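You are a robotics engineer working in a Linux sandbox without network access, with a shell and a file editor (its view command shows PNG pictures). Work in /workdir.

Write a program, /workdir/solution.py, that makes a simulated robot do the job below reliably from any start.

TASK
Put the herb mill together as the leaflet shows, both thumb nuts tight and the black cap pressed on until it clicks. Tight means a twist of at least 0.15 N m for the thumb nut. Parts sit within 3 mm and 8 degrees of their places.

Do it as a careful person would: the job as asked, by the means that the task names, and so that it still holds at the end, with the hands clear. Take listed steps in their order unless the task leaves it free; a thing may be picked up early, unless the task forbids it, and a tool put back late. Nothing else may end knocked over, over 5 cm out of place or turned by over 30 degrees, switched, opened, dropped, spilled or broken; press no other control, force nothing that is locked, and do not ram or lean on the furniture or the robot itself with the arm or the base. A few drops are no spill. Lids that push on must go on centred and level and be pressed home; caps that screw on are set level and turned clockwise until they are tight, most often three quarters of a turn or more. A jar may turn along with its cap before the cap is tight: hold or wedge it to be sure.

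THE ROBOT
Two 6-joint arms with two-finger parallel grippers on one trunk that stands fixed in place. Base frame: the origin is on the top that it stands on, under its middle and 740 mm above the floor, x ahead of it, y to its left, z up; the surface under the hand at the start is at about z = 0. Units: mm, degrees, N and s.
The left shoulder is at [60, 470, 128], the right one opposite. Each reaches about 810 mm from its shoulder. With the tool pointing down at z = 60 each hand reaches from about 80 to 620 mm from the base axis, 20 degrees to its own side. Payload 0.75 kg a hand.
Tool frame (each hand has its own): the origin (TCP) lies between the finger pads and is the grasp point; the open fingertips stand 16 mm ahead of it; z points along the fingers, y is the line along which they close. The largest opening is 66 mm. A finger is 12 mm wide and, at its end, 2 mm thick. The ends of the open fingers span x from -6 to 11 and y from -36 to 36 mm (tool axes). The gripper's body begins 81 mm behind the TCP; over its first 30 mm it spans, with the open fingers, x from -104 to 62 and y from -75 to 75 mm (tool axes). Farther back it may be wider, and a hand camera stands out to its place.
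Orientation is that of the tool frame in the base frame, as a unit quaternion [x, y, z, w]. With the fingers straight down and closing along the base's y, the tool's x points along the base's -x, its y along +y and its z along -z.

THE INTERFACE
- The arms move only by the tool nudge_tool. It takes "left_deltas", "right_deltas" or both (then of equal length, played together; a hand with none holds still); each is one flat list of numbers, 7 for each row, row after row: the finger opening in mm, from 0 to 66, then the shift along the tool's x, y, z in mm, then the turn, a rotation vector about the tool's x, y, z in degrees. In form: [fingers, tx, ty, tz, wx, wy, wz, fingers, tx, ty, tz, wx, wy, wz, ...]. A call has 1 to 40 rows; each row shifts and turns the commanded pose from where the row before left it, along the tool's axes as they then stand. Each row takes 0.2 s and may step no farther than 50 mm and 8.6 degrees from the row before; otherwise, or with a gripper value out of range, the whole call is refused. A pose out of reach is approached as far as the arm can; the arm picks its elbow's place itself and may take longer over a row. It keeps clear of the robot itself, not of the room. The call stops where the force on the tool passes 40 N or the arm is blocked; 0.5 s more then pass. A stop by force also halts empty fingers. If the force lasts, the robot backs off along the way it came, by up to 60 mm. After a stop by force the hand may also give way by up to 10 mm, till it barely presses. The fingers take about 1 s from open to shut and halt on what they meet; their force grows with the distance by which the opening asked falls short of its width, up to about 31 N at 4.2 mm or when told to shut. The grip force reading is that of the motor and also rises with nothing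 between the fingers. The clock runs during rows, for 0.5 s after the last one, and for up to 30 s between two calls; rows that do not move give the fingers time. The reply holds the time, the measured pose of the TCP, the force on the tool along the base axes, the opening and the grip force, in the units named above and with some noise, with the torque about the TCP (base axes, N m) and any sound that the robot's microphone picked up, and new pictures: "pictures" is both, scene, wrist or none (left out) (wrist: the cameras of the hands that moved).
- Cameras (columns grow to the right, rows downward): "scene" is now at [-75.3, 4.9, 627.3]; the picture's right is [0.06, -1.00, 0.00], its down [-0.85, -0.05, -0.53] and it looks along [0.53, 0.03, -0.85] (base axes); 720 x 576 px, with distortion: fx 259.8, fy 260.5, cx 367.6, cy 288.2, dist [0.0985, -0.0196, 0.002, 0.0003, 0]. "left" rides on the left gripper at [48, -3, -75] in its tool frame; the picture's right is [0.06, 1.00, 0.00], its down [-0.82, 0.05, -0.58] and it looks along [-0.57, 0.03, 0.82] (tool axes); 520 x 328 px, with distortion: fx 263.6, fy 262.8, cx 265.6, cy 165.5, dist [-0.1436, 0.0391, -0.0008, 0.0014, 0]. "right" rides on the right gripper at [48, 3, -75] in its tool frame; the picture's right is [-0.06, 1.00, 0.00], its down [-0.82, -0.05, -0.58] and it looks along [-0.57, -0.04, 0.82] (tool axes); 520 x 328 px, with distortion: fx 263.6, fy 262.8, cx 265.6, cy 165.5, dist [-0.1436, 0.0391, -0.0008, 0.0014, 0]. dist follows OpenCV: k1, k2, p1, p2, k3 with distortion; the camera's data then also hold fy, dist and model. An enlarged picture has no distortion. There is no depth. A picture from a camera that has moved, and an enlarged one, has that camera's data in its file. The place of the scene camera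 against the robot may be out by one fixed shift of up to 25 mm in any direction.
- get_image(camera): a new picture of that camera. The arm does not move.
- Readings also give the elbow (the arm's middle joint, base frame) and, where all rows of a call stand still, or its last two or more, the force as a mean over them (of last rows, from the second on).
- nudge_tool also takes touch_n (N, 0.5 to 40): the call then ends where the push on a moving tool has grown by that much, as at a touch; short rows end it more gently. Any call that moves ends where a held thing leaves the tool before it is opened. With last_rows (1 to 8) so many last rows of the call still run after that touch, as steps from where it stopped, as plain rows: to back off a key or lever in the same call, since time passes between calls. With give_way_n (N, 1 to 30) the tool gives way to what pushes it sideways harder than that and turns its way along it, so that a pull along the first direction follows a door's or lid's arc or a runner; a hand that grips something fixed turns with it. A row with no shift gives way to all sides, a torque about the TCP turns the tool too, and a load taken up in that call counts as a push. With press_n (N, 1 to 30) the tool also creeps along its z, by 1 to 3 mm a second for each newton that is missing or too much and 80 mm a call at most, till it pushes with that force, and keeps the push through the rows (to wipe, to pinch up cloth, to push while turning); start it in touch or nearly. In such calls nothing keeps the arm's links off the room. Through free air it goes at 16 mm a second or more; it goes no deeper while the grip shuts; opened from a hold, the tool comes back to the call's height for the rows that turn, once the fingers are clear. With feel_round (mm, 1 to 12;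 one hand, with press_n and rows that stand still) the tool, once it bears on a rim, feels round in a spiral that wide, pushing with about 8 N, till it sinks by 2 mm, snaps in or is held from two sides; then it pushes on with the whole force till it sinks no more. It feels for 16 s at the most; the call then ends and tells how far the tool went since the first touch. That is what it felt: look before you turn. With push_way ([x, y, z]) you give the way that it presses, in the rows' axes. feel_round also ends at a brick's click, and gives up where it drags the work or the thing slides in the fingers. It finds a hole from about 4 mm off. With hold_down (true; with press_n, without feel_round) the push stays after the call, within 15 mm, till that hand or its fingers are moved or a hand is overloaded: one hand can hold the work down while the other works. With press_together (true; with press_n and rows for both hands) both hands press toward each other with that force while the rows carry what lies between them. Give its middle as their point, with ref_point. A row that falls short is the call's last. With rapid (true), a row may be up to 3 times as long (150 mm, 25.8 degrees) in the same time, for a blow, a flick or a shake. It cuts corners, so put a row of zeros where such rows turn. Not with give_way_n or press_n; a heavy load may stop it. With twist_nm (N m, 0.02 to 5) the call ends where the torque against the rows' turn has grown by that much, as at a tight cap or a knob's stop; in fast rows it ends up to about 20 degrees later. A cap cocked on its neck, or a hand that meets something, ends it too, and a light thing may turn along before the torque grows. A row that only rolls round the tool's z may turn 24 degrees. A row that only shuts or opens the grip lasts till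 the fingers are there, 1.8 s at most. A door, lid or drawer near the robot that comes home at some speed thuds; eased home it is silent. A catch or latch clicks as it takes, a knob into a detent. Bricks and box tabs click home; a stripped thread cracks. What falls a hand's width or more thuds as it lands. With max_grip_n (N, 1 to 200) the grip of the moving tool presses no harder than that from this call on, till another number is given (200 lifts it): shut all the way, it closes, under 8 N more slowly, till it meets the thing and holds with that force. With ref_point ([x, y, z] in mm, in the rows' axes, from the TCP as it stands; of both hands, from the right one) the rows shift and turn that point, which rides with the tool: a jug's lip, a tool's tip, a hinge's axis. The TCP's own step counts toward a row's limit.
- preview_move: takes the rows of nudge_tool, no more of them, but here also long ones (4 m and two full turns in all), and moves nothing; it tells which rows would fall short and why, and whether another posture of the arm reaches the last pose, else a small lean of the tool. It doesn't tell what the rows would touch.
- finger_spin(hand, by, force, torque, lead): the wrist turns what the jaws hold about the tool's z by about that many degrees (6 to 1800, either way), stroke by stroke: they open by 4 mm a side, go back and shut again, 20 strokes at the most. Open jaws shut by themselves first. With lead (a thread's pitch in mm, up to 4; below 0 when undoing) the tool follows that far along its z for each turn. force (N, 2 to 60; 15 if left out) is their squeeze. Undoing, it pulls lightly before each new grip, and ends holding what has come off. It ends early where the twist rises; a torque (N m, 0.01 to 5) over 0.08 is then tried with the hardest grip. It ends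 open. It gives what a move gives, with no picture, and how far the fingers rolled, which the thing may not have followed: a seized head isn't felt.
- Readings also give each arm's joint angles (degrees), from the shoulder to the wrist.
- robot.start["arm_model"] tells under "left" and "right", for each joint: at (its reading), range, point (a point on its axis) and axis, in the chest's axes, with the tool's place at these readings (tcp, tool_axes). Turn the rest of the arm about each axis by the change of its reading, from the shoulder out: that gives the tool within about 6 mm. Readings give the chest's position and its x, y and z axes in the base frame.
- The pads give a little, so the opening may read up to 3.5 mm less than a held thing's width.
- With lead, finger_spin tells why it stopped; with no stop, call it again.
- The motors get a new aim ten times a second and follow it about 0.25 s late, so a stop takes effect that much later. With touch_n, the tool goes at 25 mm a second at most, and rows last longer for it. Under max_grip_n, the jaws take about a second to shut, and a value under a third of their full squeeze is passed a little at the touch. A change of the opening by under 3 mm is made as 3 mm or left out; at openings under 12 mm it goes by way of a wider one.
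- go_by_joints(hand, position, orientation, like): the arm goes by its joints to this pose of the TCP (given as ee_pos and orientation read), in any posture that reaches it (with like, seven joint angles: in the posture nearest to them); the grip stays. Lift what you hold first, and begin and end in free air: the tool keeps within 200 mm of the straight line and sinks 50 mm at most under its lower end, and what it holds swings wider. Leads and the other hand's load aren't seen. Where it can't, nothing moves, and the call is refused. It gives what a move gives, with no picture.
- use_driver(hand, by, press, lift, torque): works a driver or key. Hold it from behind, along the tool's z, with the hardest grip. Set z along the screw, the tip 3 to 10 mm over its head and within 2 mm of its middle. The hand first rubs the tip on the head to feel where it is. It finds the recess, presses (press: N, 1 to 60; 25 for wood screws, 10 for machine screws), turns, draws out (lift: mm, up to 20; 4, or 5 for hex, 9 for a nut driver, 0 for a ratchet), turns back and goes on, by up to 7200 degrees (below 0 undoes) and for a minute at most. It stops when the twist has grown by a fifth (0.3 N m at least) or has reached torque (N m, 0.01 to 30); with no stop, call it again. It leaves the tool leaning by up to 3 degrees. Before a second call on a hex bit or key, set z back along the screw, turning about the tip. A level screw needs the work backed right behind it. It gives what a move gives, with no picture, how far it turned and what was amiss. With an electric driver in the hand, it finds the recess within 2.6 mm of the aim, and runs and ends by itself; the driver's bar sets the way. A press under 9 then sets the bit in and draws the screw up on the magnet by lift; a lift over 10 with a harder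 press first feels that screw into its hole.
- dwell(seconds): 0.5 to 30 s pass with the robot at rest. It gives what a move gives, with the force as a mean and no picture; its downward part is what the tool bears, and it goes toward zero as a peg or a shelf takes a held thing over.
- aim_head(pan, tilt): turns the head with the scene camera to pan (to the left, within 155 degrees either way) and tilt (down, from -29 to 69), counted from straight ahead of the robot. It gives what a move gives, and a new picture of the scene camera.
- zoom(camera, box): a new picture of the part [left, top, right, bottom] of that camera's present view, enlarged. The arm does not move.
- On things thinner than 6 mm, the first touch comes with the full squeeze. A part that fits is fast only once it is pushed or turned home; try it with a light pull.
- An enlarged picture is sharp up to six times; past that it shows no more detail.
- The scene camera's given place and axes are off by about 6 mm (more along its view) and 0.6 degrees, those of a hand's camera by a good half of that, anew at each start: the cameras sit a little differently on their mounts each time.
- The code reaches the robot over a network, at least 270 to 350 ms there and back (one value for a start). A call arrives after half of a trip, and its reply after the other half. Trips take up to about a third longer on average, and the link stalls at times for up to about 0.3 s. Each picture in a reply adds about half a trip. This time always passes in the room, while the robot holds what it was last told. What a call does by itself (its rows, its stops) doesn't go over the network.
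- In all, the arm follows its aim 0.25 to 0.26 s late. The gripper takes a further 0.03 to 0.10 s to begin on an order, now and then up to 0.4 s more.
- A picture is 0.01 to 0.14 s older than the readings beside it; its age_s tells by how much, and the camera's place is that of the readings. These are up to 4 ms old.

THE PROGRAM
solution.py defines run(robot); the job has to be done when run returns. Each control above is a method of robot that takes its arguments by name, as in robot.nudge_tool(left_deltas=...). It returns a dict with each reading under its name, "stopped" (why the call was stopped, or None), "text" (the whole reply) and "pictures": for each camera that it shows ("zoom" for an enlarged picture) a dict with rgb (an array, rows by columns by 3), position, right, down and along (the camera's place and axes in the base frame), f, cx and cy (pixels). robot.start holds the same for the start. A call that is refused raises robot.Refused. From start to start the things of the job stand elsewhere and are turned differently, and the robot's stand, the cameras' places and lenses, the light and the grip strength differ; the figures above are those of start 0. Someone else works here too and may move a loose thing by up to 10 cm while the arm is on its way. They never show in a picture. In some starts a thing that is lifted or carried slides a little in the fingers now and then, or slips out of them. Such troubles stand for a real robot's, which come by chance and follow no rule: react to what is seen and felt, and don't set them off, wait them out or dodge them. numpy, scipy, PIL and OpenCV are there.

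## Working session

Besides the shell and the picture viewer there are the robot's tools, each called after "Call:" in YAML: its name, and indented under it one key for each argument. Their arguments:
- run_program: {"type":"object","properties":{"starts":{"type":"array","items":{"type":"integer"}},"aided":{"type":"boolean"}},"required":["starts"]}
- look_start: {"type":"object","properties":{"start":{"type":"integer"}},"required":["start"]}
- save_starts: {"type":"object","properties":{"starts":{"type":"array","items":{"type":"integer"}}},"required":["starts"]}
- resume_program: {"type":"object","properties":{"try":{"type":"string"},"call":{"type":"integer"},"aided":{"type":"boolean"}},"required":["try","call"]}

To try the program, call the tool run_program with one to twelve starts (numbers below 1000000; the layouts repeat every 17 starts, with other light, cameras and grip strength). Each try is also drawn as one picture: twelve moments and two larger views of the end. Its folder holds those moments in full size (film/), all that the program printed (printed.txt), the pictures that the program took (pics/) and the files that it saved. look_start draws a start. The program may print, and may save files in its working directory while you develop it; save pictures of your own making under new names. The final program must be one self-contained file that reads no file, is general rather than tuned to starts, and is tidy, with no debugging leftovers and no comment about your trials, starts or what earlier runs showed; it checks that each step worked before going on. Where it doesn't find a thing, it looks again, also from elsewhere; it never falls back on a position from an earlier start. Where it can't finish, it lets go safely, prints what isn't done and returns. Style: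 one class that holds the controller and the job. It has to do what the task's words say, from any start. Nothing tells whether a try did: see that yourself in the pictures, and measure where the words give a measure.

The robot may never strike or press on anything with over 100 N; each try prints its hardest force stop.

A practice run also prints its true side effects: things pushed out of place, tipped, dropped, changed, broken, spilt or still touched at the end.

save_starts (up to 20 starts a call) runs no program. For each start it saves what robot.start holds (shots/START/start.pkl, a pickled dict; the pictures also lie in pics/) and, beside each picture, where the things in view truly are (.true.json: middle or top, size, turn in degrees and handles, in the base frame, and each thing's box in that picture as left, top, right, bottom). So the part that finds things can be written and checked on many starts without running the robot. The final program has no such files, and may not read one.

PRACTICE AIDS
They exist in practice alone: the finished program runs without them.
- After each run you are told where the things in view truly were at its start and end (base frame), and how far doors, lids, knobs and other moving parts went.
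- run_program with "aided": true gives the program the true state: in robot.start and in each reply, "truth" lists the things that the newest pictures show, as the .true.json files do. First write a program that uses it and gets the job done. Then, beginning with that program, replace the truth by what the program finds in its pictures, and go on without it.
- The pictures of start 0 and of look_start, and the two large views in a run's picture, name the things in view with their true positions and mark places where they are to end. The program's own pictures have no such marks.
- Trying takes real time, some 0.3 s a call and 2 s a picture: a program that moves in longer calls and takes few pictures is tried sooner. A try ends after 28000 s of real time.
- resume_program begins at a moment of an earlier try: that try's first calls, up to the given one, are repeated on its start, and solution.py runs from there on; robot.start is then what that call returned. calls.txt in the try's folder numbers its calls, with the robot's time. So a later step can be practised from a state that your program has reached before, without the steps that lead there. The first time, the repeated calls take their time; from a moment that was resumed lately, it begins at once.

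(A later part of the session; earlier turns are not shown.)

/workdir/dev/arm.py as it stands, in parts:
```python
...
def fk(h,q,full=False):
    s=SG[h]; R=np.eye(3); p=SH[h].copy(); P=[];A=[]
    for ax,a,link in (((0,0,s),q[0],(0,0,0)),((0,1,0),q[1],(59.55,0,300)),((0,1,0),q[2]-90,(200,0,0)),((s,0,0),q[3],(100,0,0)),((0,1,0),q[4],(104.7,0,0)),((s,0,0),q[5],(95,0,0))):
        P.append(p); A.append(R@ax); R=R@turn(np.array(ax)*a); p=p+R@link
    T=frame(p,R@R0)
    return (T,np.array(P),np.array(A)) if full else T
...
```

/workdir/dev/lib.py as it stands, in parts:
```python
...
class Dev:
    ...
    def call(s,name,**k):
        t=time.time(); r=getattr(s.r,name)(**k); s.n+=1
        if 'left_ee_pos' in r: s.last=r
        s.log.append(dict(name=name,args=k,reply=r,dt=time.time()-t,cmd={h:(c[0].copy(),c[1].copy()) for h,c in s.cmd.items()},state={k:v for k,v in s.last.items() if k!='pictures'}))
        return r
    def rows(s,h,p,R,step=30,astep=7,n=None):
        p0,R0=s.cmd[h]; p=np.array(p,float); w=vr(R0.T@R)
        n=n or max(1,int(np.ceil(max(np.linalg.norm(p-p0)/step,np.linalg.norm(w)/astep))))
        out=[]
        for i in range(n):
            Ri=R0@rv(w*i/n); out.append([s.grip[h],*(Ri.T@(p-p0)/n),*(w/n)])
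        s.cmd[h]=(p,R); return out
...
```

```bash
cd /workdir; sed 's/array//g; s/  */ /g' runs/016_start0/out.txt | cut -c1-300
```

```text
[ 33. 19. 78. 30. 79. -87.] [ 77. 19. 78. -30. 79. 85.] ok
[77. 19. 78. 0. 79. 0.] [ 77. 19. 78. -60. 79. 0.] ok
[77. 19. 78. 0. 79. 0.] [ 77. 19. 78. 0. 79. 160.] ok
[55. 9. 65. 0. 30. 0.] [ 55. 9. 65. 0. 30. 160.] ok
[55. 9. 65. 0. 30. 0.] [ 55. 9. 65. 0. 30. -160.] ok
[55. 9. 65. 0. 80. 0.] [ 55. 9. 65. 0. 80. 160.] ok
[55. 9. 65. 0. 80. 0.] [ 55. 9. 65. 0. 80. -160.] ok
[ 55. 9. 65. 0. 100. 0.] [ 55. 9. 65. 0. 100. 160.] ok
[ 55. 9. 65. 0. 100. 0.] [ 55. 9. 65. 0. 100. -160.] ok
[ 55. 9. 65. 0. 116. 0.] [ 55. 9. 65. 0. 116. 160.] ok
[ 55. 9. 65. 0. 116. 0.] [ 55. 9. 65. 0. 116. -160.] ok
[55. 9. 65. 0. 80. 0.] [ 55. 9. 65. 100. 80. 0.] ok
[55. 9. 65. 0. 80. 0.] [ 55. 9. 65. -100. 80. 0.] ok
[55. 19. 78. 0. 79. 0.] [145. 19. 78. 0. 79. 0.] (([79., 19., 78., 0., 79., 0.]), ([149., 13., 156.]), ' row 18, 19, 20, 21, 22, 23, 24, 25, 26, 27, 28, 29, 30, 31, 32, 33, 34, 35, 36, 37, 38, 39, 40 (row 18: the arm would meet')
[ 55. 0. 100. 0. 80. 0.] [145. 0. 100. 0. 80. 0.] (([ 79., 0., 100., 0., 80., 0.]), ([128., 122., 176.]), ' row 18, 19, 20, 21, 22, 23, 24, 25, 26, 27, 28, 29, 30, 31, 32, 33, 34, 35, 36, 37, 38, 39, 40 (row 18: the arm would meet')
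[ 55. -20. 120. 0. 80. 0.] [145. -20. 120. 0. 80. 0.] (([ 79., -20., 120., 0., 80., 0.]), ([107., 226., 178.]), ' row 18, 19, 20, 21, 22, 23, 24, 25, 26, 27, 28, 29, 30, 31, 32, 33, 34, 35, 36, 37, 38, 39, 40 (row 18: the arm would meet')
[55. 35. 50. 0. 90. 0.] [145. 35. 50. 0. 90. 0.] (([79., 35., 50., 0., 90., 0.]), ([162., -57., 167.]), ' row 18, 19, 20, 21, 22, 23, 24, 25, 26, 27, 28, 29, 30, 31, 32, 33, 34, 35, 36, 37, 38, 39, 40 (row 18: the arm would meet')
[ 55. 20. 100. 0. 30. 0.] [145. 20. 100. 0. 30. 0.] (([ 79., 20., 100., 0., 30., 0.]), ([159., -39., 67.]), ' row 18, 19, 20, 21, 22, 23, 24, 25, 26, 27, 28, 29, 30, 31, 32, 33, 34, 35, 36, 37, 38, 39, 40 (row 18: the arm would meet')
[ 20. 0. 100. 0. 80. 0.] [ 20. -30. 165. 0. 45. 0.] (([ 20., -28., 161., 0., 47., 0.]), ([184., 425., 18.]), " row 38, 39, 40 (row 38: the arm would meet the robot's body; short by 9.0 mm and 0.0 degrees; no clear posture reaches the")
[ 20. 0. 100. 0. 80. 0.] [ 20. -10. 140. 0. 110. 0.] ok
[ 20. 0. 100. 0. 80. 0.] [ 20. 25. 125. 0. 30. 0.] ok
```

```bash
cd /workdir; cat > solution.py <<'E'
import sys,re; sys.path.insert(0,'/workdir/dev')
from lib import *
from arm import *
np.set_printoptions(precision=1,suppress=True,linewidth=220)
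def run(robot):
    d=Dev(robot); out=open('out.txt','w')
    def sync(h,q):
        T=fk(h,np.array(q,float)); d.call('go_by_joints',hand=h,position=list(T[:3,3]),orientation=list(Rot.from_matrix(T[:3,:3]).as_quat())); d.cmd[h]=(T[:3,3],T[:3,:3])
    def scan(a,b,full=False):
        d.cmd[h]=c0; a=np.array(a,float); b=np.array(b,float); qs=np.r_[np.linspace(q0,a,11)[1:],np.linspace(a,b,31)[1:]]; r=[]
        for q in qs: T=fk(h,q); r+=d.rows(h,T[:3,3],T[:3,:3],n=1)
        t=robot.preview_move(**{h+'_deltas':[float(x) for k in r for x in k]})['text']
        m=re.search(r'\(row (\d+)',t)
        print(h,b,(qs[int(m.group(1))-1],t[m.start():][:260 if full else 75]) if m else 'ok',file=out)
    for h,o in(('left','right'),('right','left')):
        sync(o,[20,-20,70,0,100,0]); q0=np.array([55,9,85,0,70,0.]); sync(h,q0); c0=d.cmd[h]
        for q2,q3 in((-50,120),(0,100),(45,40),(60,40)): scan([70,q2,q3,0,80,0],[85,q2,q3,0,80,0])
        scan([0,0,100,0,80,0],[-100,0,100,0,80,0])
        if h=='left':
            for q1 in(82,90,100,115,130): scan([70,-20,120,0,80,0],[q1,-20,120,0,80,0],True)
    out.close()
E
```

```text
(no output)
```

Call:
run_program:
  starts: [8]

```text
start 8: the program ran to its end; ended at 14 s after 19 calls; force stops 0; side effects: none; picture: runs/017_start8/film.png
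truly, at the start (base frame, mm): mill box middle [151.0, -98.0, 19.0], turned 86.0 degrees; burr spindle middle [98.0, -176.0, 58.0], turned -109.0 degrees; burr ring middle [339.0, -245.0, 10.0], turned 162.0 degrees; mill hopper middle [270.0, 404.0, 24.0], turned 25.0 degrees; hopper lid middle [90.0, 247.0, 8.0], turned 2.0 degrees; setting collar middle [55.0, 129.0, 5.0], turned -100.0 degrees; crank handle middle [257.0, -186.0, 17.0], turned 56.0 degrees; thumb nut middle [267.0, -281.0, 7.0], turned -22.0 degrees; thumb nut middle [2.0, -137.0, 7.0], turned 74.0 degrees; spindle cap middle [257.0, -385.0, 8.0], turned -115.0 degrees; leaflet middle [428.0, 77.0, 133.0], turned -93.0 degrees; spindle rest middle [270.0, -80.0, 11.0], turned -90.0 degrees; leaflet middle [741.0, 80.0, 133.0], turned 90.0 degrees
truly, at the end (base frame, mm): mill box middle [151.0, -98.0, 19.0], turned 86.0 degrees; burr spindle middle [98.0, -176.0, 58.0], turned -109.0 degrees; burr ring middle [339.0, -245.0, 10.0], turned 162.0 degrees; mill hopper middle [270.0, 404.0, 24.0], turned 25.0 degrees; hopper lid middle [90.0, 247.0, 8.0], turned 2.0 degrees; setting collar middle [55.0, 129.0, 5.0], turned -100.0 degrees; crank handle middle [257.0, -186.0, 17.0], turned 56.0 degrees; thumb nut middle [267.0, -281.0, 7.0], turned -22.0 degrees; thumb nut middle [2.0, -137.0, 7.0], turned 74.0 degrees; spindle cap middle [257.0, -385.0, 8.0], turned -115.0 degrees; spindle rest middle [270.0, -80.0, 11.0], turned -90.0 degrees; leaflet middle [428.0, 77.0, 133.0], turned -93.0 degrees
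```

```bash
cd /workdir; sed 's/array//g; s/  */ /g' runs/017_start8/out.txt | cut -c1-400
```

```text
left [ 85. -50. 120. 0. 80. 0.] ok
left [ 85. 0. 100. 0. 80. 0.] (([ 77.5, 0. , 100. , 0. , 80. , 0. ]), "(row 25: the arm would meet the robot's body; short by 3.0 mm and 1.0 degre")
left [85. 45. 40. 0. 80. 0.] (([77.5, 45. , 40. , 0. , 80. , 0. ]), "(row 25: the arm would meet the robot's body; short by 6.0 mm and 0.0 degre")
left [85. 60. 40. 0. 80. 0.] (([77.5, 60. , 40. , 0. , 80. , 0. ]), "(row 25: the arm would meet the robot's body; short by 5.0 mm and 1.0 degre")
left [-100. 0. 100. 0. 80. 0.] (([-66.7, 0. , 100. , 0. , 80. , 0. ]), "(row 30: the arm would meet the robot's body; short by 6.0 mm and 1.0 degre")
left [ 82. -20. 120. 0. 80. 0.] ok
left [ 90. -20. 120. 0. 80. 0.] (([ 80., -20., 120., 0., 80., 0.]), "(row 25: the arm would meet the robot's body; short by 3.0 mm and 1.0 degrees; no clear posture reaches the last pose from here; it does with the tool turned by [0.0, 30.0, 0.0] degrees about the base axes)")
left [100. -20. 120. 0. 80. 0.] (([ 78., -20., 120., 0., 80., 0.]), "(row 18: the arm would meet the robot's body; short by 4.0 mm and 1.0 degrees; no clear posture reaches the last pose from here)")
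left [115. -20. 120. 0. 80. 0.] (([ 77.5, -20. , 120. , 0. , 80. , 0. ]), "(row 15: the arm would meet the robot's body; short by 3.0 mm and 1.0 degrees; no clear posture reaches the last pose from here)")
left [130. -20. 120. 0. 80. 0.] (([ 78., -20., 120., 0., 80., 0.]), "(row 14: the arm would meet the robot's body; short by 6.0 mm and 1.0 degrees; no clear posture reaches the last pose from here)")
right [ 85. -50. 120. 0. 80. 0.] ok
right [ 85. 0. 100. 0. 80. 0.] (([ 77.5, 0. , 100. , 0. , 80. , 0. ]), "(row 25: the arm would meet the robot's body; short by 3.0 mm and 1.0 degre")
right [85. 45. 40. 0. 80. 0.] (([77.5, 45. , 40. , 0. , 80. , 0. ]), "(row 25: the arm would meet the robot's body; short by 5.0 mm and 0.0 degre")
right [85. 60. 40. 0. 80. 0.] (([77.5, 60. , 40. , 0. , 80. , 0. ]), "(row 25: the arm would meet the robot's body; short by 5.0 mm and 1.0 degre")
right [-100. 0. 100. 0. 80. 0.] (([-66.7, 0. , 100. , 0. , 80. , 0. ]), "(row 30: the arm would meet the robot's body; short by 7.0 mm and 1.0 degre")
```

```bash
cd /workdir; ls; ls dev dev/src; wc -l dev/src/*.py dev/*.py; cat dev/build.py; cat dev/src/10_geometry.py
```

```text
dev
m.png
pics
runs
sheet.py
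sheet0.png
sheet1.png
shots
solution.py
start0
dev:
__pycache__
arm.py
ba.py
ba0.py
build.py
core.py
debug.py
kin.py
lib.py
mill.py
models.py
mont.py
mv.pkl
mv2.pkl
mv3.pkl
parts0.pkl
parts0.py
src
t1.py
t10.py
t2.py
t3.py
t4.py
t5.py
t6.py
t7.py
t8.py
t9.py
x1.py

dev/src:
10_geometry.py
20_shapes.py
30_vision.py
40_arm.py
50_controller.py
   173 dev/src/10_geometry.py
   106 dev/src/20_shapes.py
   164 dev/src/30_vision.py
    75 dev/src/40_arm.py
   379 dev/src/50_controller.py
    37 dev/arm.py
    18 dev/ba.py
    26 dev/ba0.py
     5 dev/build.py
   145 dev/core.py
    33 dev/debug.py
    27 dev/kin.py
    52 dev/lib.py
   897 dev/mill.py
    13 dev/models.py
    21 dev/mont.py
    30 dev/parts0.py
    23 dev/t1.py
     6 dev/t10.py
    11 dev/t2.py
    13 dev/t3.py
    22 dev/t4.py
    11 dev/t5.py
    37 dev/t6.py
    19 dev/t7.py
     9 dev/t8.py
    15 dev/t9.py
    29 dev/x1.py
  2396 total
import glob,sys
src=''.join(open(f).read() for f in sorted(glob.glob('/workdir/dev/src/*.py')))
open('/workdir/dev/mill.py','w').write(src)
if len(sys.argv)>1 and sys.argv[1]=='final': open('/workdir/solution.py','w').write(src)
elif len(sys.argv)>1: open('/workdir/solution.py','w').write(src+'\n'+open('/workdir/dev/debug.py').read()+'\n'+open(f'/workdir/dev/{sys.argv[1]}.py').read())
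"""Put the herb mill together with two soft arms, guided by their cameras.

Things are found by fitting edge models of them to the pictures. All poses are
4 x 4 matrices in the mill's frame: the origin lies on the table under the
spindle, x points away from the robot and z up. Units are mm, degrees and N.
"""
from itertools import product
from types import SimpleNamespace as Record

import cv2
import numpy as np
from scipy.optimize import least_squares
from scipy.spatial.transform import Rotation

UP = np.array([0.0, 0.0, 1.0])
HOME = np.eye(4)


# ------------------------------------------------------------------ poses

def turn(vector):
    return cv2.Rodrigues(np.radians(np.asarray(vector, float)))[0]


def rotvec(pose):
    return Rotation.from_matrix(pose[:3, :3]).as_rotvec(degrees=True)


def frame(place=(0, 0, 0), axes=None):
    pose = np.eye(4)
    pose[:3, 3] = place
    if axes is not None:
        pose[:3, :3] = axes
    return pose


def upright(place, yaw=0.0):
    return frame(place, turn(UP * yaw))


def inverse(pose):
    return frame(-pose[:3, :3].T @ pose[:3, 3], pose[:3, :3].T)


def carry(pose, points):
    return np.asarray(points, float) @ pose[:3, :3].T + pose[:3, 3]


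def shifted(pose, change):
    """The pose moved by change[:3] and turned about its origin by change[3:]."""
    return frame(pose[:3, 3] + change[:3], turn(change[3:6]) @ pose[:3, :3])


def difference(pose, other):
    """The change that takes the other pose to this one."""
    return np.r_[pose[:3, 3] - other[:3, 3], rotvec(pose @ inverse(other))]


def raised(pose, height):
    return frame(UP * height) @ pose


def pointing(yaw, lean):
    """Tool axes with the fingers down, leaning forward in the direction yaw."""
    return turn(UP * yaw) @ turn([0, -lean, 0]) @ np.diag([-1.0, 1.0, -1.0])


def heading(vector):
    return np.degrees(np.arctan2(vector[1], vector[0]))


def slant(pose):
    return np.degrees(np.arccos(np.clip(pose[2, 2], -1, 1)))


def wrap(angle, period=360):
    return (angle + period / 2) % period - period / 2


def norm(vectors):
    return np.linalg.norm(vectors, axis=-1)


def unit(vectors):
    return vectors / (norm(vectors)[..., None] + 1e-12)


# ----------------------------------------------------------------- shapes
# A loft is a stack of closed rings of corners; a solid is a set of lofts.

def lathe(profile, at=(0, 0), sides=40, phase=0):
    angle = np.radians(phase + np.arange(sides) * 360 / sides)
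    return np.array([np.c_[at[0] + r * np.cos(angle), at[1] + r * np.sin(angle), np.full(sides, z)]
                     for r, z in profile])


def oblong(x0, x1, y0, y1, z):
    return [(x0, y0, z), (x1, y0, z), (x1, y1, z), (x0, y1, z)]


def closed(*rings):
    rings = np.array(rings, float)
    ends = [np.tile(ring.mean(0), (len(ring), 1)) for ring in (rings[0], rings[-1])]
    return np.array([ends[0], *rings, ends[1]])


def prism(corners, z0, z1):
    return closed(*[np.c_[corners, np.full(len(corners), z)] for z in (z0, z1)])


def block(x0, x1, y0, y1, z0, z1):
    return closed(oblong(x0, x1, y0, y1, z0), oblong(x0, x1, y0, y1, z1))


def tongue(start, end, radius):
    """The outline of a strip along x with a round end."""
    angle = np.linspace(-np.pi / 2, np.pi / 2, 11)
    return np.r_[np.c_[end + radius * np.cos(angle), radius * np.sin(angle)],
                 [(start, radius), (start, -radius)]]


def mirrored(loft):
    return (loft * [1, -1, 1])[:, ::-1]


def solid(lofts, spacing=1.0, counts=None):
    """The faces of the lofts, and points along their edges with the normals to both sides."""
    faces, normals, edges = [], [], []
    for rings in lofts:
        beside = np.roll(rings, -1, 1)
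        quads = np.stack([rings[:-1], beside[:-1], beside[1:], rings[1:]], 2)
        normal = unit(np.cross(quads[:, :, 2] - quads[:, :, 0], quads[:, :, 3] - quads[:, :, 1]))
        first = normal[-1:] if np.allclose(rings[0], rings[-1]) else -normal[:1]
        faces.append(quads.reshape(-1, 4, 3))
        normals.append(normal.reshape(-1, 3))
        for ends, other in ((beside[:-1], np.r_[first, normal[:-1]]), (rings[1:], np.roll(normal, 1, 1))):
            edges.append(np.stack([rings[:-1], ends, other, normal], 2).reshape(-1, 4, 3))
    edges = np.concatenate(edges)
    length = norm(edges[:, 1] - edges[:, 0])
    bend = np.sum(edges[:, 2] * edges[:, 3], 1)
    if counts is None:
        counts = np.maximum(1, np.round(length / spacing)).astype(int) * ((length > 1e-6) & (bend < 0.99999))
    index = np.repeat(np.arange(len(edges)), counts)
    share = (np.arange(len(index)) - (np.cumsum(counts) - counts)[index] + 0.5) / counts[index]
    start, end, left, right = edges[index].transpose(1, 0, 2)
    return Record(faces=np.concatenate(faces), normals=np.concatenate(normals), counts=counts,
                  points=start + (end - start) * share[:, None], along=unit(end - start),
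                  left=left, right=right, crease=bend[index] < 0.88, length=length[index] / counts[index])


def surface(shape, spacing=3.0):
    """Points spread over the faces of a solid."""
    points = []
    for a, b, c, d in shape.faces:
        u, v = (np.linspace(0, 1, 2 + int(max(norm(p), norm(q)) / spacing))
                for p, q in ((b - a, c - d), (d - a, c - b)))
        near, far = a + u[:, None] * (b - a), d + u[:, None] * (c - d)
        points.append((near + v[:, None, None] * (far - near)).reshape(-1, 3))
    points = np.concatenate(points)
    return points[np.unique(np.round(points / spacing * 1.2), axis=0, return_index=True)[1]]


def hidden(shape, eye, points):
    """Which of the points the solid hides from the eye."""
    front = np.sum((eye - shape.faces[:, 0]) * shape.normals, 1) > 0
    faces, normals, rays = (a.astype(np.float32) for a in
                            (shape.faces[front] - eye, shape.normals[front], points - eye))
    hit = rays @ normals.T - np.sum(faces[:, 0] * normals, 1) < -0.25
    for k in range(4):
        hit &= rays @ np.cross(faces[:, k], faces[:, (k + 1) % 4]).T <= 1e-3
    return hit.any(1)
```

```bash
cd /workdir; cat dev/src/20_shapes.py dev/src/30_vision.py
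```

```text
# ------------------------------------------------- the mill and its parts

STUD_Y, STUD_TOP = 60.0, 88.0


def mill_lofts():
    corner = np.arctan2(76, 54)
    angle = np.r_[np.linspace(-corner, corner, 13)[:-1], np.linspace(corner, np.pi - corner, 9)[:-1]]
    ways = np.c_[np.cos(np.r_[angle, angle + np.pi]), np.sin(np.r_[angle, angle + np.pi])]
    rim = 1 / np.max(np.abs(ways) / [54, 76], 1)[:, None]
    plate = np.array([np.c_[ways * r, np.full(len(ways), z)] for r, z in (
        (19.5, 57.9), (rim, 57.9), (rim, 67.1), (27.9, 67.1), (27.9, 74.5), (24.5, 74.5), (23.5, 73.5),
        (23.5, 67.4), (19.5, 67.4), (19.5, 57.9))])
    wall = block(-47.4, 49.7, 30.1, 45.1, 6.5, 57.9)
    stud = lathe([(8.6, 67.1), (8.1, 75.3), (3.1, 75.3), (3.1, 87.4), (2.5, 88), (0, 88)], (0, STUD_Y), 24)
    return [plate, wall, mirrored(wall), stud, mirrored(stud), block(-77.9, 55.8, -56, 56, 0, 6.5),
            block(-11.9, 11.9, -78.2, 78.2, 0, 2.1), block(-47.4, -39, -30.1, 30.1, 48, 57.9),
            lathe([(9.3, 50), (9.3, 67.8), (5.6, 67.8), (3.8, 66), (3.8, 50)], sides=32)]


def spindle_lofts():
    return [lathe([(0, 0), (3.5, 0), (3.5, 14), (15, 14), (15, 16), (7, 32), (5, 32), (5, 93), (0, 93)], sides=24),
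            lathe([(4.8, 93), (4.8, 105), (0, 105)], sides=6),
            lathe([(3, 105), (3, 114), (2, 115), (0, 115)], sides=20)]


def hopper_lofts():
    ear = prism(tongue(25, STUD_Y, 9.55), 0, 5.9)
    hole = lathe([(3.21, 5.91), (3.2, 5.91), (3.2, 0)], (STUD_Y, 0), 20)
    bridge = block(9.3, 34, -2.8, 2.8, 42, 45.7)
    return [lathe([(25, 0), (28.1, 0), (28.1, 12.1), (20.7, 12.4), (36.1, 35.9), (36.1, 48), (33.1, 48),
                   (33.1, 35.9), (17.7, 12.4), (25, 0)]),
            lathe([(4.9, 36), (10.3, 36), (10.3, 48), (4.9, 48), (4.9, 36)], sides=24),
            *[loft * [s, s, 1] for loft in (ear, hole, bridge) for s in (1, -1)]]


def crank_lofts():
    return [lathe([(4, 0), (9, 0), (9, 12), (4, 12), (4, 0)], sides=24), prism(tongue(7, 57, 6), 0, 4),
            lathe([(6, 4), (6, 14), (11, 20), (11, 28), (7, 33), (0, 33)], (57, 0), 24)]


def box_lofts():
    return [np.array([oblong(0, 0, 0, 0, 0), oblong(-29, 52.5, -27.5, 27.5, 0), oblong(-29, 52.5, -27.5, 27.5, 38),
                      oblong(-28, 47, -23.5, 23.5, 38), oblong(-28, 47, -23.5, 23.5, 3), oblong(0, 0, 0, 0, 3)]),
            block(-37.3, -28, -29.2, 29.2, 0, 38),
            lathe([(0, -52.5), (7.6, -52.5), (7.6, -43.7), (3.9, -43.7), (3.9, -37.3)], (0, 19), 20)[..., [2, 0, 1]]]


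def leaflet_lofts():
    return [closed(oblong(-96, 96, -210, 210, 0), oblong(0, 4, -210, 210, 265))]


LOFTS = {
    "mill": mill_lofts(), "leaflet": leaflet_lofts(), "spindle": spindle_lofts(), "hopper": hopper_lofts(),
    "crank": crank_lofts(), "box": box_lofts(),
    "rest": [block(-32, 32, -32, 32, 0, 22), lathe([(4.51, 22.01), (4.5, 22.01), (4.5, 17)])],
    "ring": [lathe([(16.5, 0), (23, 0), (23, 19), (22, 20), (17.4, 20), (12.9, 11.8), (16.5, 0)])],
    "nut": [lathe([(3.4, 0), (12, 0), (12, 14), (3.4, 14), (3.4, 0)])],
    "lid": [lathe([(5.2, 0), (37, 0), (37, 3), (12.1, 3), (12.1, 15), (5.2, 15), (5.2, 0)])],
    "collar": [lathe([(5.3, 0), (17, 0), (17, 10), (6.5, 10), (5.3, 8.8), (5.3, 0)])],
    "cap": [lathe([(0, 0), (9, 0), (9, 11.4), (5.1, 15), (0, 15)])],
}
SHAPES = {kind: solid(lofts, {"mill": 1.5, "leaflet": 4}.get(kind, 1)) for kind, lofts in LOFTS.items()}
CLOUDS = {kind: surface(shape, {"mill": 4.5, "leaflet": 10}.get(kind, 3)) for kind, shape in SHAPES.items()}


# ------------------------------------------------------------ the gripper

def finger_rings(opening, thickness):
    return np.array([[(-33, 7, -54), (36, 7, -54), (36, 21, -54), (-33, 21, -54)],
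                     [(-15.6, 3.1, -14), (15.5, 3.1, -14), (15.5, thickness[0], -14), (-15.6, thickness[1], -14)],
                     [(-4.5, 0, 16), (5.7, 0, 16), (5.7, thickness[2], 16), (-4.5, thickness[2], 16)]]
                    ) + [0, opening / 2, 0]


def finger_solid(opening):
    """The fingers as their own camera sees them; only the edges near the tips are kept."""
    finger = closed(*finger_rings(opening, (5.7, 14.9, 0.55)))
    shape = solid([finger, mirrored(finger)], 0.7)
    near = shape.points[:, 2] > -13.9
    for field in ("points", "along", "left", "right", "crease", "length"):
        setattr(shape, field, getattr(shape, field)[near])
    return shape


def hand_hull(opening, load=()):
    """Six-sided blocks that enclose the hand and its load, as planes in the tool's frame."""
    rings = finger_rings(opening, (11.5, 11.5, 2))
    finger = [closed(*rings[:2]), closed(*rings[1:]), block(-25, 25, opening / 2, opening / 2 + 25, -76, -54)]
    lofts = [*finger, *map(mirrored, finger), block(-38, 36, -75, 75, -112, -73), block(30, 68, -14, 14, -104, -72),
             block(-110, -30, -25, 25, -156, -98), block(-40, 40, -38, 38, -240, -112), *load]
    shape = solid(lofts, 1000)
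    keep = np.tile(np.isin(np.arange(12), (0, 4, 5, 6, 7, 8)), len(lofts))
    normals = shape.normals[keep]
    return Record(normals=normals.astype(np.float32), corners=np.concatenate([loft[1:3].reshape(-1, 3) for loft in lofts]),
                  levels=np.max(shape.faces[keep] @ normals[..., None], (1, 2)).astype(np.float32))


def hull_gap(hull, pose, cloud):
    """How far the hull, at the pose, keeps from the points."""
    points = (cloud - pose[:3, 3].astype(np.float32)) @ pose[:3, :3].astype(np.float32)
    points = points[np.all((points > hull.corners.min(0) - 30) & (points < hull.corners.max(0) + 30), 1)]
    heights = hull.normals @ points.T - hull.levels[:, None]
    return float(heights.reshape(len(heights) // 6, 6, -1).max(1).min(initial=30))


# ----------------------------------------------------------------- vision

def make_view(picture):
    """A picture with its lens; the tone is a log colour that edges are sought in."""
    u, _, v = np.linalg.svd(np.array([picture["right"], picture["down"], picture["along"]], float).T)
    rgb = picture["rgb"]
    return Record(rgb=rgb, tone=np.log(cv2.GaussianBlur(rgb.astype(np.float32), (0, 0), 0.9) + 25),
                  pose=frame(picture["position"], u @ v), size=np.array(rgb.shape[1::-1]), maps={},
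                  f=np.array([picture["f"], picture.get("fy", picture["f"])]),
                  c=np.array([picture["cx"], picture["cy"]]), dist=picture.get("dist"))


def project(view, points):
    """Pixels of points that are given in the camera's frame."""
    flat = points[..., :2] / np.maximum(points[..., 2:], 1.0)
    if view.dist is not None:
        k1, k2, p1, p2 = view.dist[:4]
        x, y = flat[..., 0], flat[..., 1]
        r = np.minimum(x * x + y * y, 2.5)
        scale = 1 + k1 * r + k2 * r * r
        flat = np.stack([x * scale + 2 * p1 * x * y + p2 * (r + 2 * x * x),
                         y * scale + p1 * (r + 2 * y * y) + 2 * p2 * x * y], -1)
    return flat * view.f + view.c


def outline(view, camera, shape, pose, others=(), whole=False):
    """The indices of the edge points that the camera sees past the other solids."""
    eye = carry(inverse(pose), camera[:3, 3])
    rays = eye - shape.points
    left, right = np.sum(rays * shape.left, 1) > 0, np.sum(rays * shape.right, 1) > 0
    seen = np.flatnonzero((left != right) | (shape.crease & left))
    if not whole:
        points = carry(inverse(camera) @ pose, shape.points[seen])
        pixels = project(view, points)
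        seen = seen[(points[:, 2] > 15) & np.all((pixels > 3) & (pixels < view.size - 4), 1)]
    for other, place in [(shape, pose), *others]:
        back = inverse(place)
        seen = seen[~hidden(other, carry(back, camera[:3, 3]), carry(back @ pose, shape.points[seen]))]
    return seen


def edge_pixels(view, relative, shape, seen):
    """Pixels of edge points, the edges' normals there and the length that each stands for."""
    pixels = project(view, carry(relative, shape.points[seen]))
    along = project(view, carry(relative, shape.points[seen] + 0.5 * shape.along[seen])) - pixels
    return pixels, unit(along)[:, ::-1] * [-1, 1], 2 * norm(along) * shape.length[seen]


def edge_strength(gradient):
    return np.clip((gradient - 0.012) / 0.05, 0, 1)


def edge_maps(view, slack):
    """For eight directions, how strong an edge lies within the slack of each pixel."""
    if slack not in view.maps:
        gx, gy = (cv2.Sobel(view.tone, cv2.CV_32F, *way) / 8 for way in ((1, 0), (0, 1)))
        xx, xy, yy = (gx * gx).sum(2), (gx * gy).sum(2), (gy * gy).sum(2)
        angle = 0.5 * np.arctan2(2 * xy, xx - yy)
        strength = edge_strength(np.sqrt(xx + yy)) * np.hypot(xx - yy, 2 * xy) / (xx + yy + 1e-9)
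        disc = cv2.getStructuringElement(cv2.MORPH_ELLIPSE, (2 * slack + 1,) * 2)
        maps = [cv2.GaussianBlur(cv2.dilate(strength * np.cos(angle - np.float32(k * np.pi / 8)) ** 8, disc),
                                 (0, 0), 0.5 + slack / 2) for k in range(8)]
        view.maps = {slack: np.array([maps[k] - 0.5 * maps[(k + 4) % 8] for k in range(8)])}
    return view.maps[slack]


def sweep(view, camera, shape, pose, shifts, slack, others=(), count=90):
    """The best of the shifts of a solid, and how well its edges fit the picture at each."""
    relative = inverse(camera) @ pose
    seen = outline(view, camera, shape, pose, others, whole=True)
    if len(seen) < 8:
        return np.zeros(len(shifts))
    _, normals, lengths = edge_pixels(view, relative, shape, seen)
    total = np.cumsum(lengths)
    picked = np.searchsorted(total, (np.arange(count) * 0.618034 % 1) * total[-1])
    ways = np.round(np.arctan2(normals[picked, 1], normals[picked, 0]) * 8 / np.pi).astype(int) % 8
    points = carry(relative, shape.points[seen[picked]]).astype(np.float32)
    moves = (shifts @ camera[:3, :3]).astype(np.float32)
    maps, scores, alive = edge_maps(view, slack), np.zeros(len(shifts)), np.arange(len(shifts))
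    for stage in (slice(0, 13), slice(13, count)):
        pixels = np.round(project(view, points[stage] + moves[alive, None])).astype(int)
        inside = np.clip(pixels, 0, view.size - 1)
        values = maps[ways[stage], inside[..., 1], inside[..., 0]] * np.all(inside == pixels, -1)
        scores[alive] += values.sum(1) / count
        alive = np.argsort(-scores)[:max(60, len(shifts) // 10)]
    return scores


def grid(reach, step, axes=np.eye(3)[:2]):
    """A square of shifts in the plane of two axes."""
    steps = np.arange(-reach, reach + step / 2, step)
    return (steps[:, None, None] * axes[0] + steps[:, None] * axes[1]).reshape(-1, 3)


def match(view, relative, shape, seen, reach):
    """For each edge point the nearby edge in the picture; and the share that lies right on one."""
    pixels, normals, lengths = edge_pixels(view, relative, shape, seen)
    steps = np.arange(-np.ceil(2 * reach) - 2, np.ceil(2 * reach) + 3)
    profile = 0
    for aside in (-1.5, 0, 1.5):
        at = (pixels + aside * normals[:, ::-1] * [1, -1])[:, None] + steps[:, None] * normals[:, None]
        profile = profile + cv2.remap(view.tone, at.astype(np.float32), None, cv2.INTER_LINEAR,
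                                      borderMode=cv2.BORDER_REPLICATE) / 3
    gradient = norm(profile[:, 2:] - profile[:, :-2]) / 2
    before, here, after = gradient[:, :-2], gradient[:, 1:-1], gradient[:, 2:]
    offsets = steps[2:-2] + np.clip((before - after) / np.minimum(2 * (before - 2 * here + after), -1e-9), -0.5, 0.5)
    strength = edge_strength(here) * (here > before) * (here >= after)
    likely = strength * np.exp(-0.5 * (offsets / reach) ** 2)
    best = (np.arange(len(seen)), likely.argmax(1))
    weights = np.minimum(lengths, 6) / 6
    support = np.max(strength * (np.abs(offsets) < 1.5), 1)
    return Record(pixels=pixels + normals * offsets[best][:, None], normals=normals, weights=likely[best] * weights,
                  quality=np.sum(weights * support) / max(weights.sum(), 1e-9))


def fit(scene, spread, reaches=(8, 6, 4, 3, 2, 1.5, 1.5)):
    """Fit parameters, expected within the spread of zero, to the edges in the pictures.

    scene(parameters) lists (view, camera, shape, pose, solids in the way).
    """
    spread = np.array(spread, float)
    x, hessian = np.zeros(len(spread)), np.diag(spread ** -2)

    def misses(values):
        return np.concatenate([
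            np.sum((project(view, carry(inverse(camera) @ pose, shape.points[points])) - m.pixels) * m.normals, 1)
            for (view, camera, shape, pose, _), points, m in zip(scene(values), seen, found) if m])

    for stage, reach in enumerate(reaches):
        items = scene(x)
        if stage % 3 == 0:
            seen = [outline(*item) for item in items]
        found = [match(view, inverse(camera) @ pose, shape, points, reach) if len(points) > 3 else None
                 for (view, camera, shape, pose, _), points in zip(items, seen)]
        if not any(found):
            break
        miss, trust = misses(x), np.concatenate([m.weights for m in found if m])
        slopes = np.stack([(misses(x + 0.01 * way) - miss) / 0.01 for way in np.eye(len(x))], 1)
        step = np.zeros(len(x))
        for _ in range(4):
            weights = trust / (1 + ((miss + slopes @ step) / (0.4 * reach)) ** 2) / 4
            hessian = slopes.T @ (slopes * weights[:, None]) + np.diag(spread ** -2)
            step = -np.linalg.solve(hessian, slopes.T @ (weights * miss) + x / spread ** 2)
        x = x + step
    return Record(x=x, quality=[m.quality if m else 0.0 for m in found], covariance=np.linalg.inv(hessian))


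def resect(view, camera, shape, reach, others=()):
    """Find a camera's pose from a solid at the origin, which may appear off by reach (mm)."""
    middle = shape.points.mean(0)
    way = unit(middle - camera[:3, 3])
    pixel = norm(middle - camera[:3, 3]) / view.f[0]
    best = (-1, camera)
    if reach > 8 * pixel:
        shifts = grid(reach, 3 * pixel, unit(np.cross(way, camera[:3, :2].T)))
        for roll, nearer in product((-5, 0, 5) if reach > 20 else (0,), (-15, 0, 15) if reach > 20 else (0,)):
            trial = shifted(camera, np.r_[way * nearer, way * roll])
            scores = sweep(view, trial, shape, HOME, shifts, 3, others, 150)
            best = max(best, (scores.max(), frame(-shifts[scores.argmax()]) @ trial), key=lambda b: b[0])
    result = fit(lambda x: [(view, shifted(best[1], x), shape, HOME, others)], [20] * 3 + [4] * 3,
                 (10, 8, 6, 5, 4, 3, 2, 1.5, 1.5))
    return Record(pose=shifted(best[1], result.x), quality=result.quality[0], covariance=result.covariance)
```

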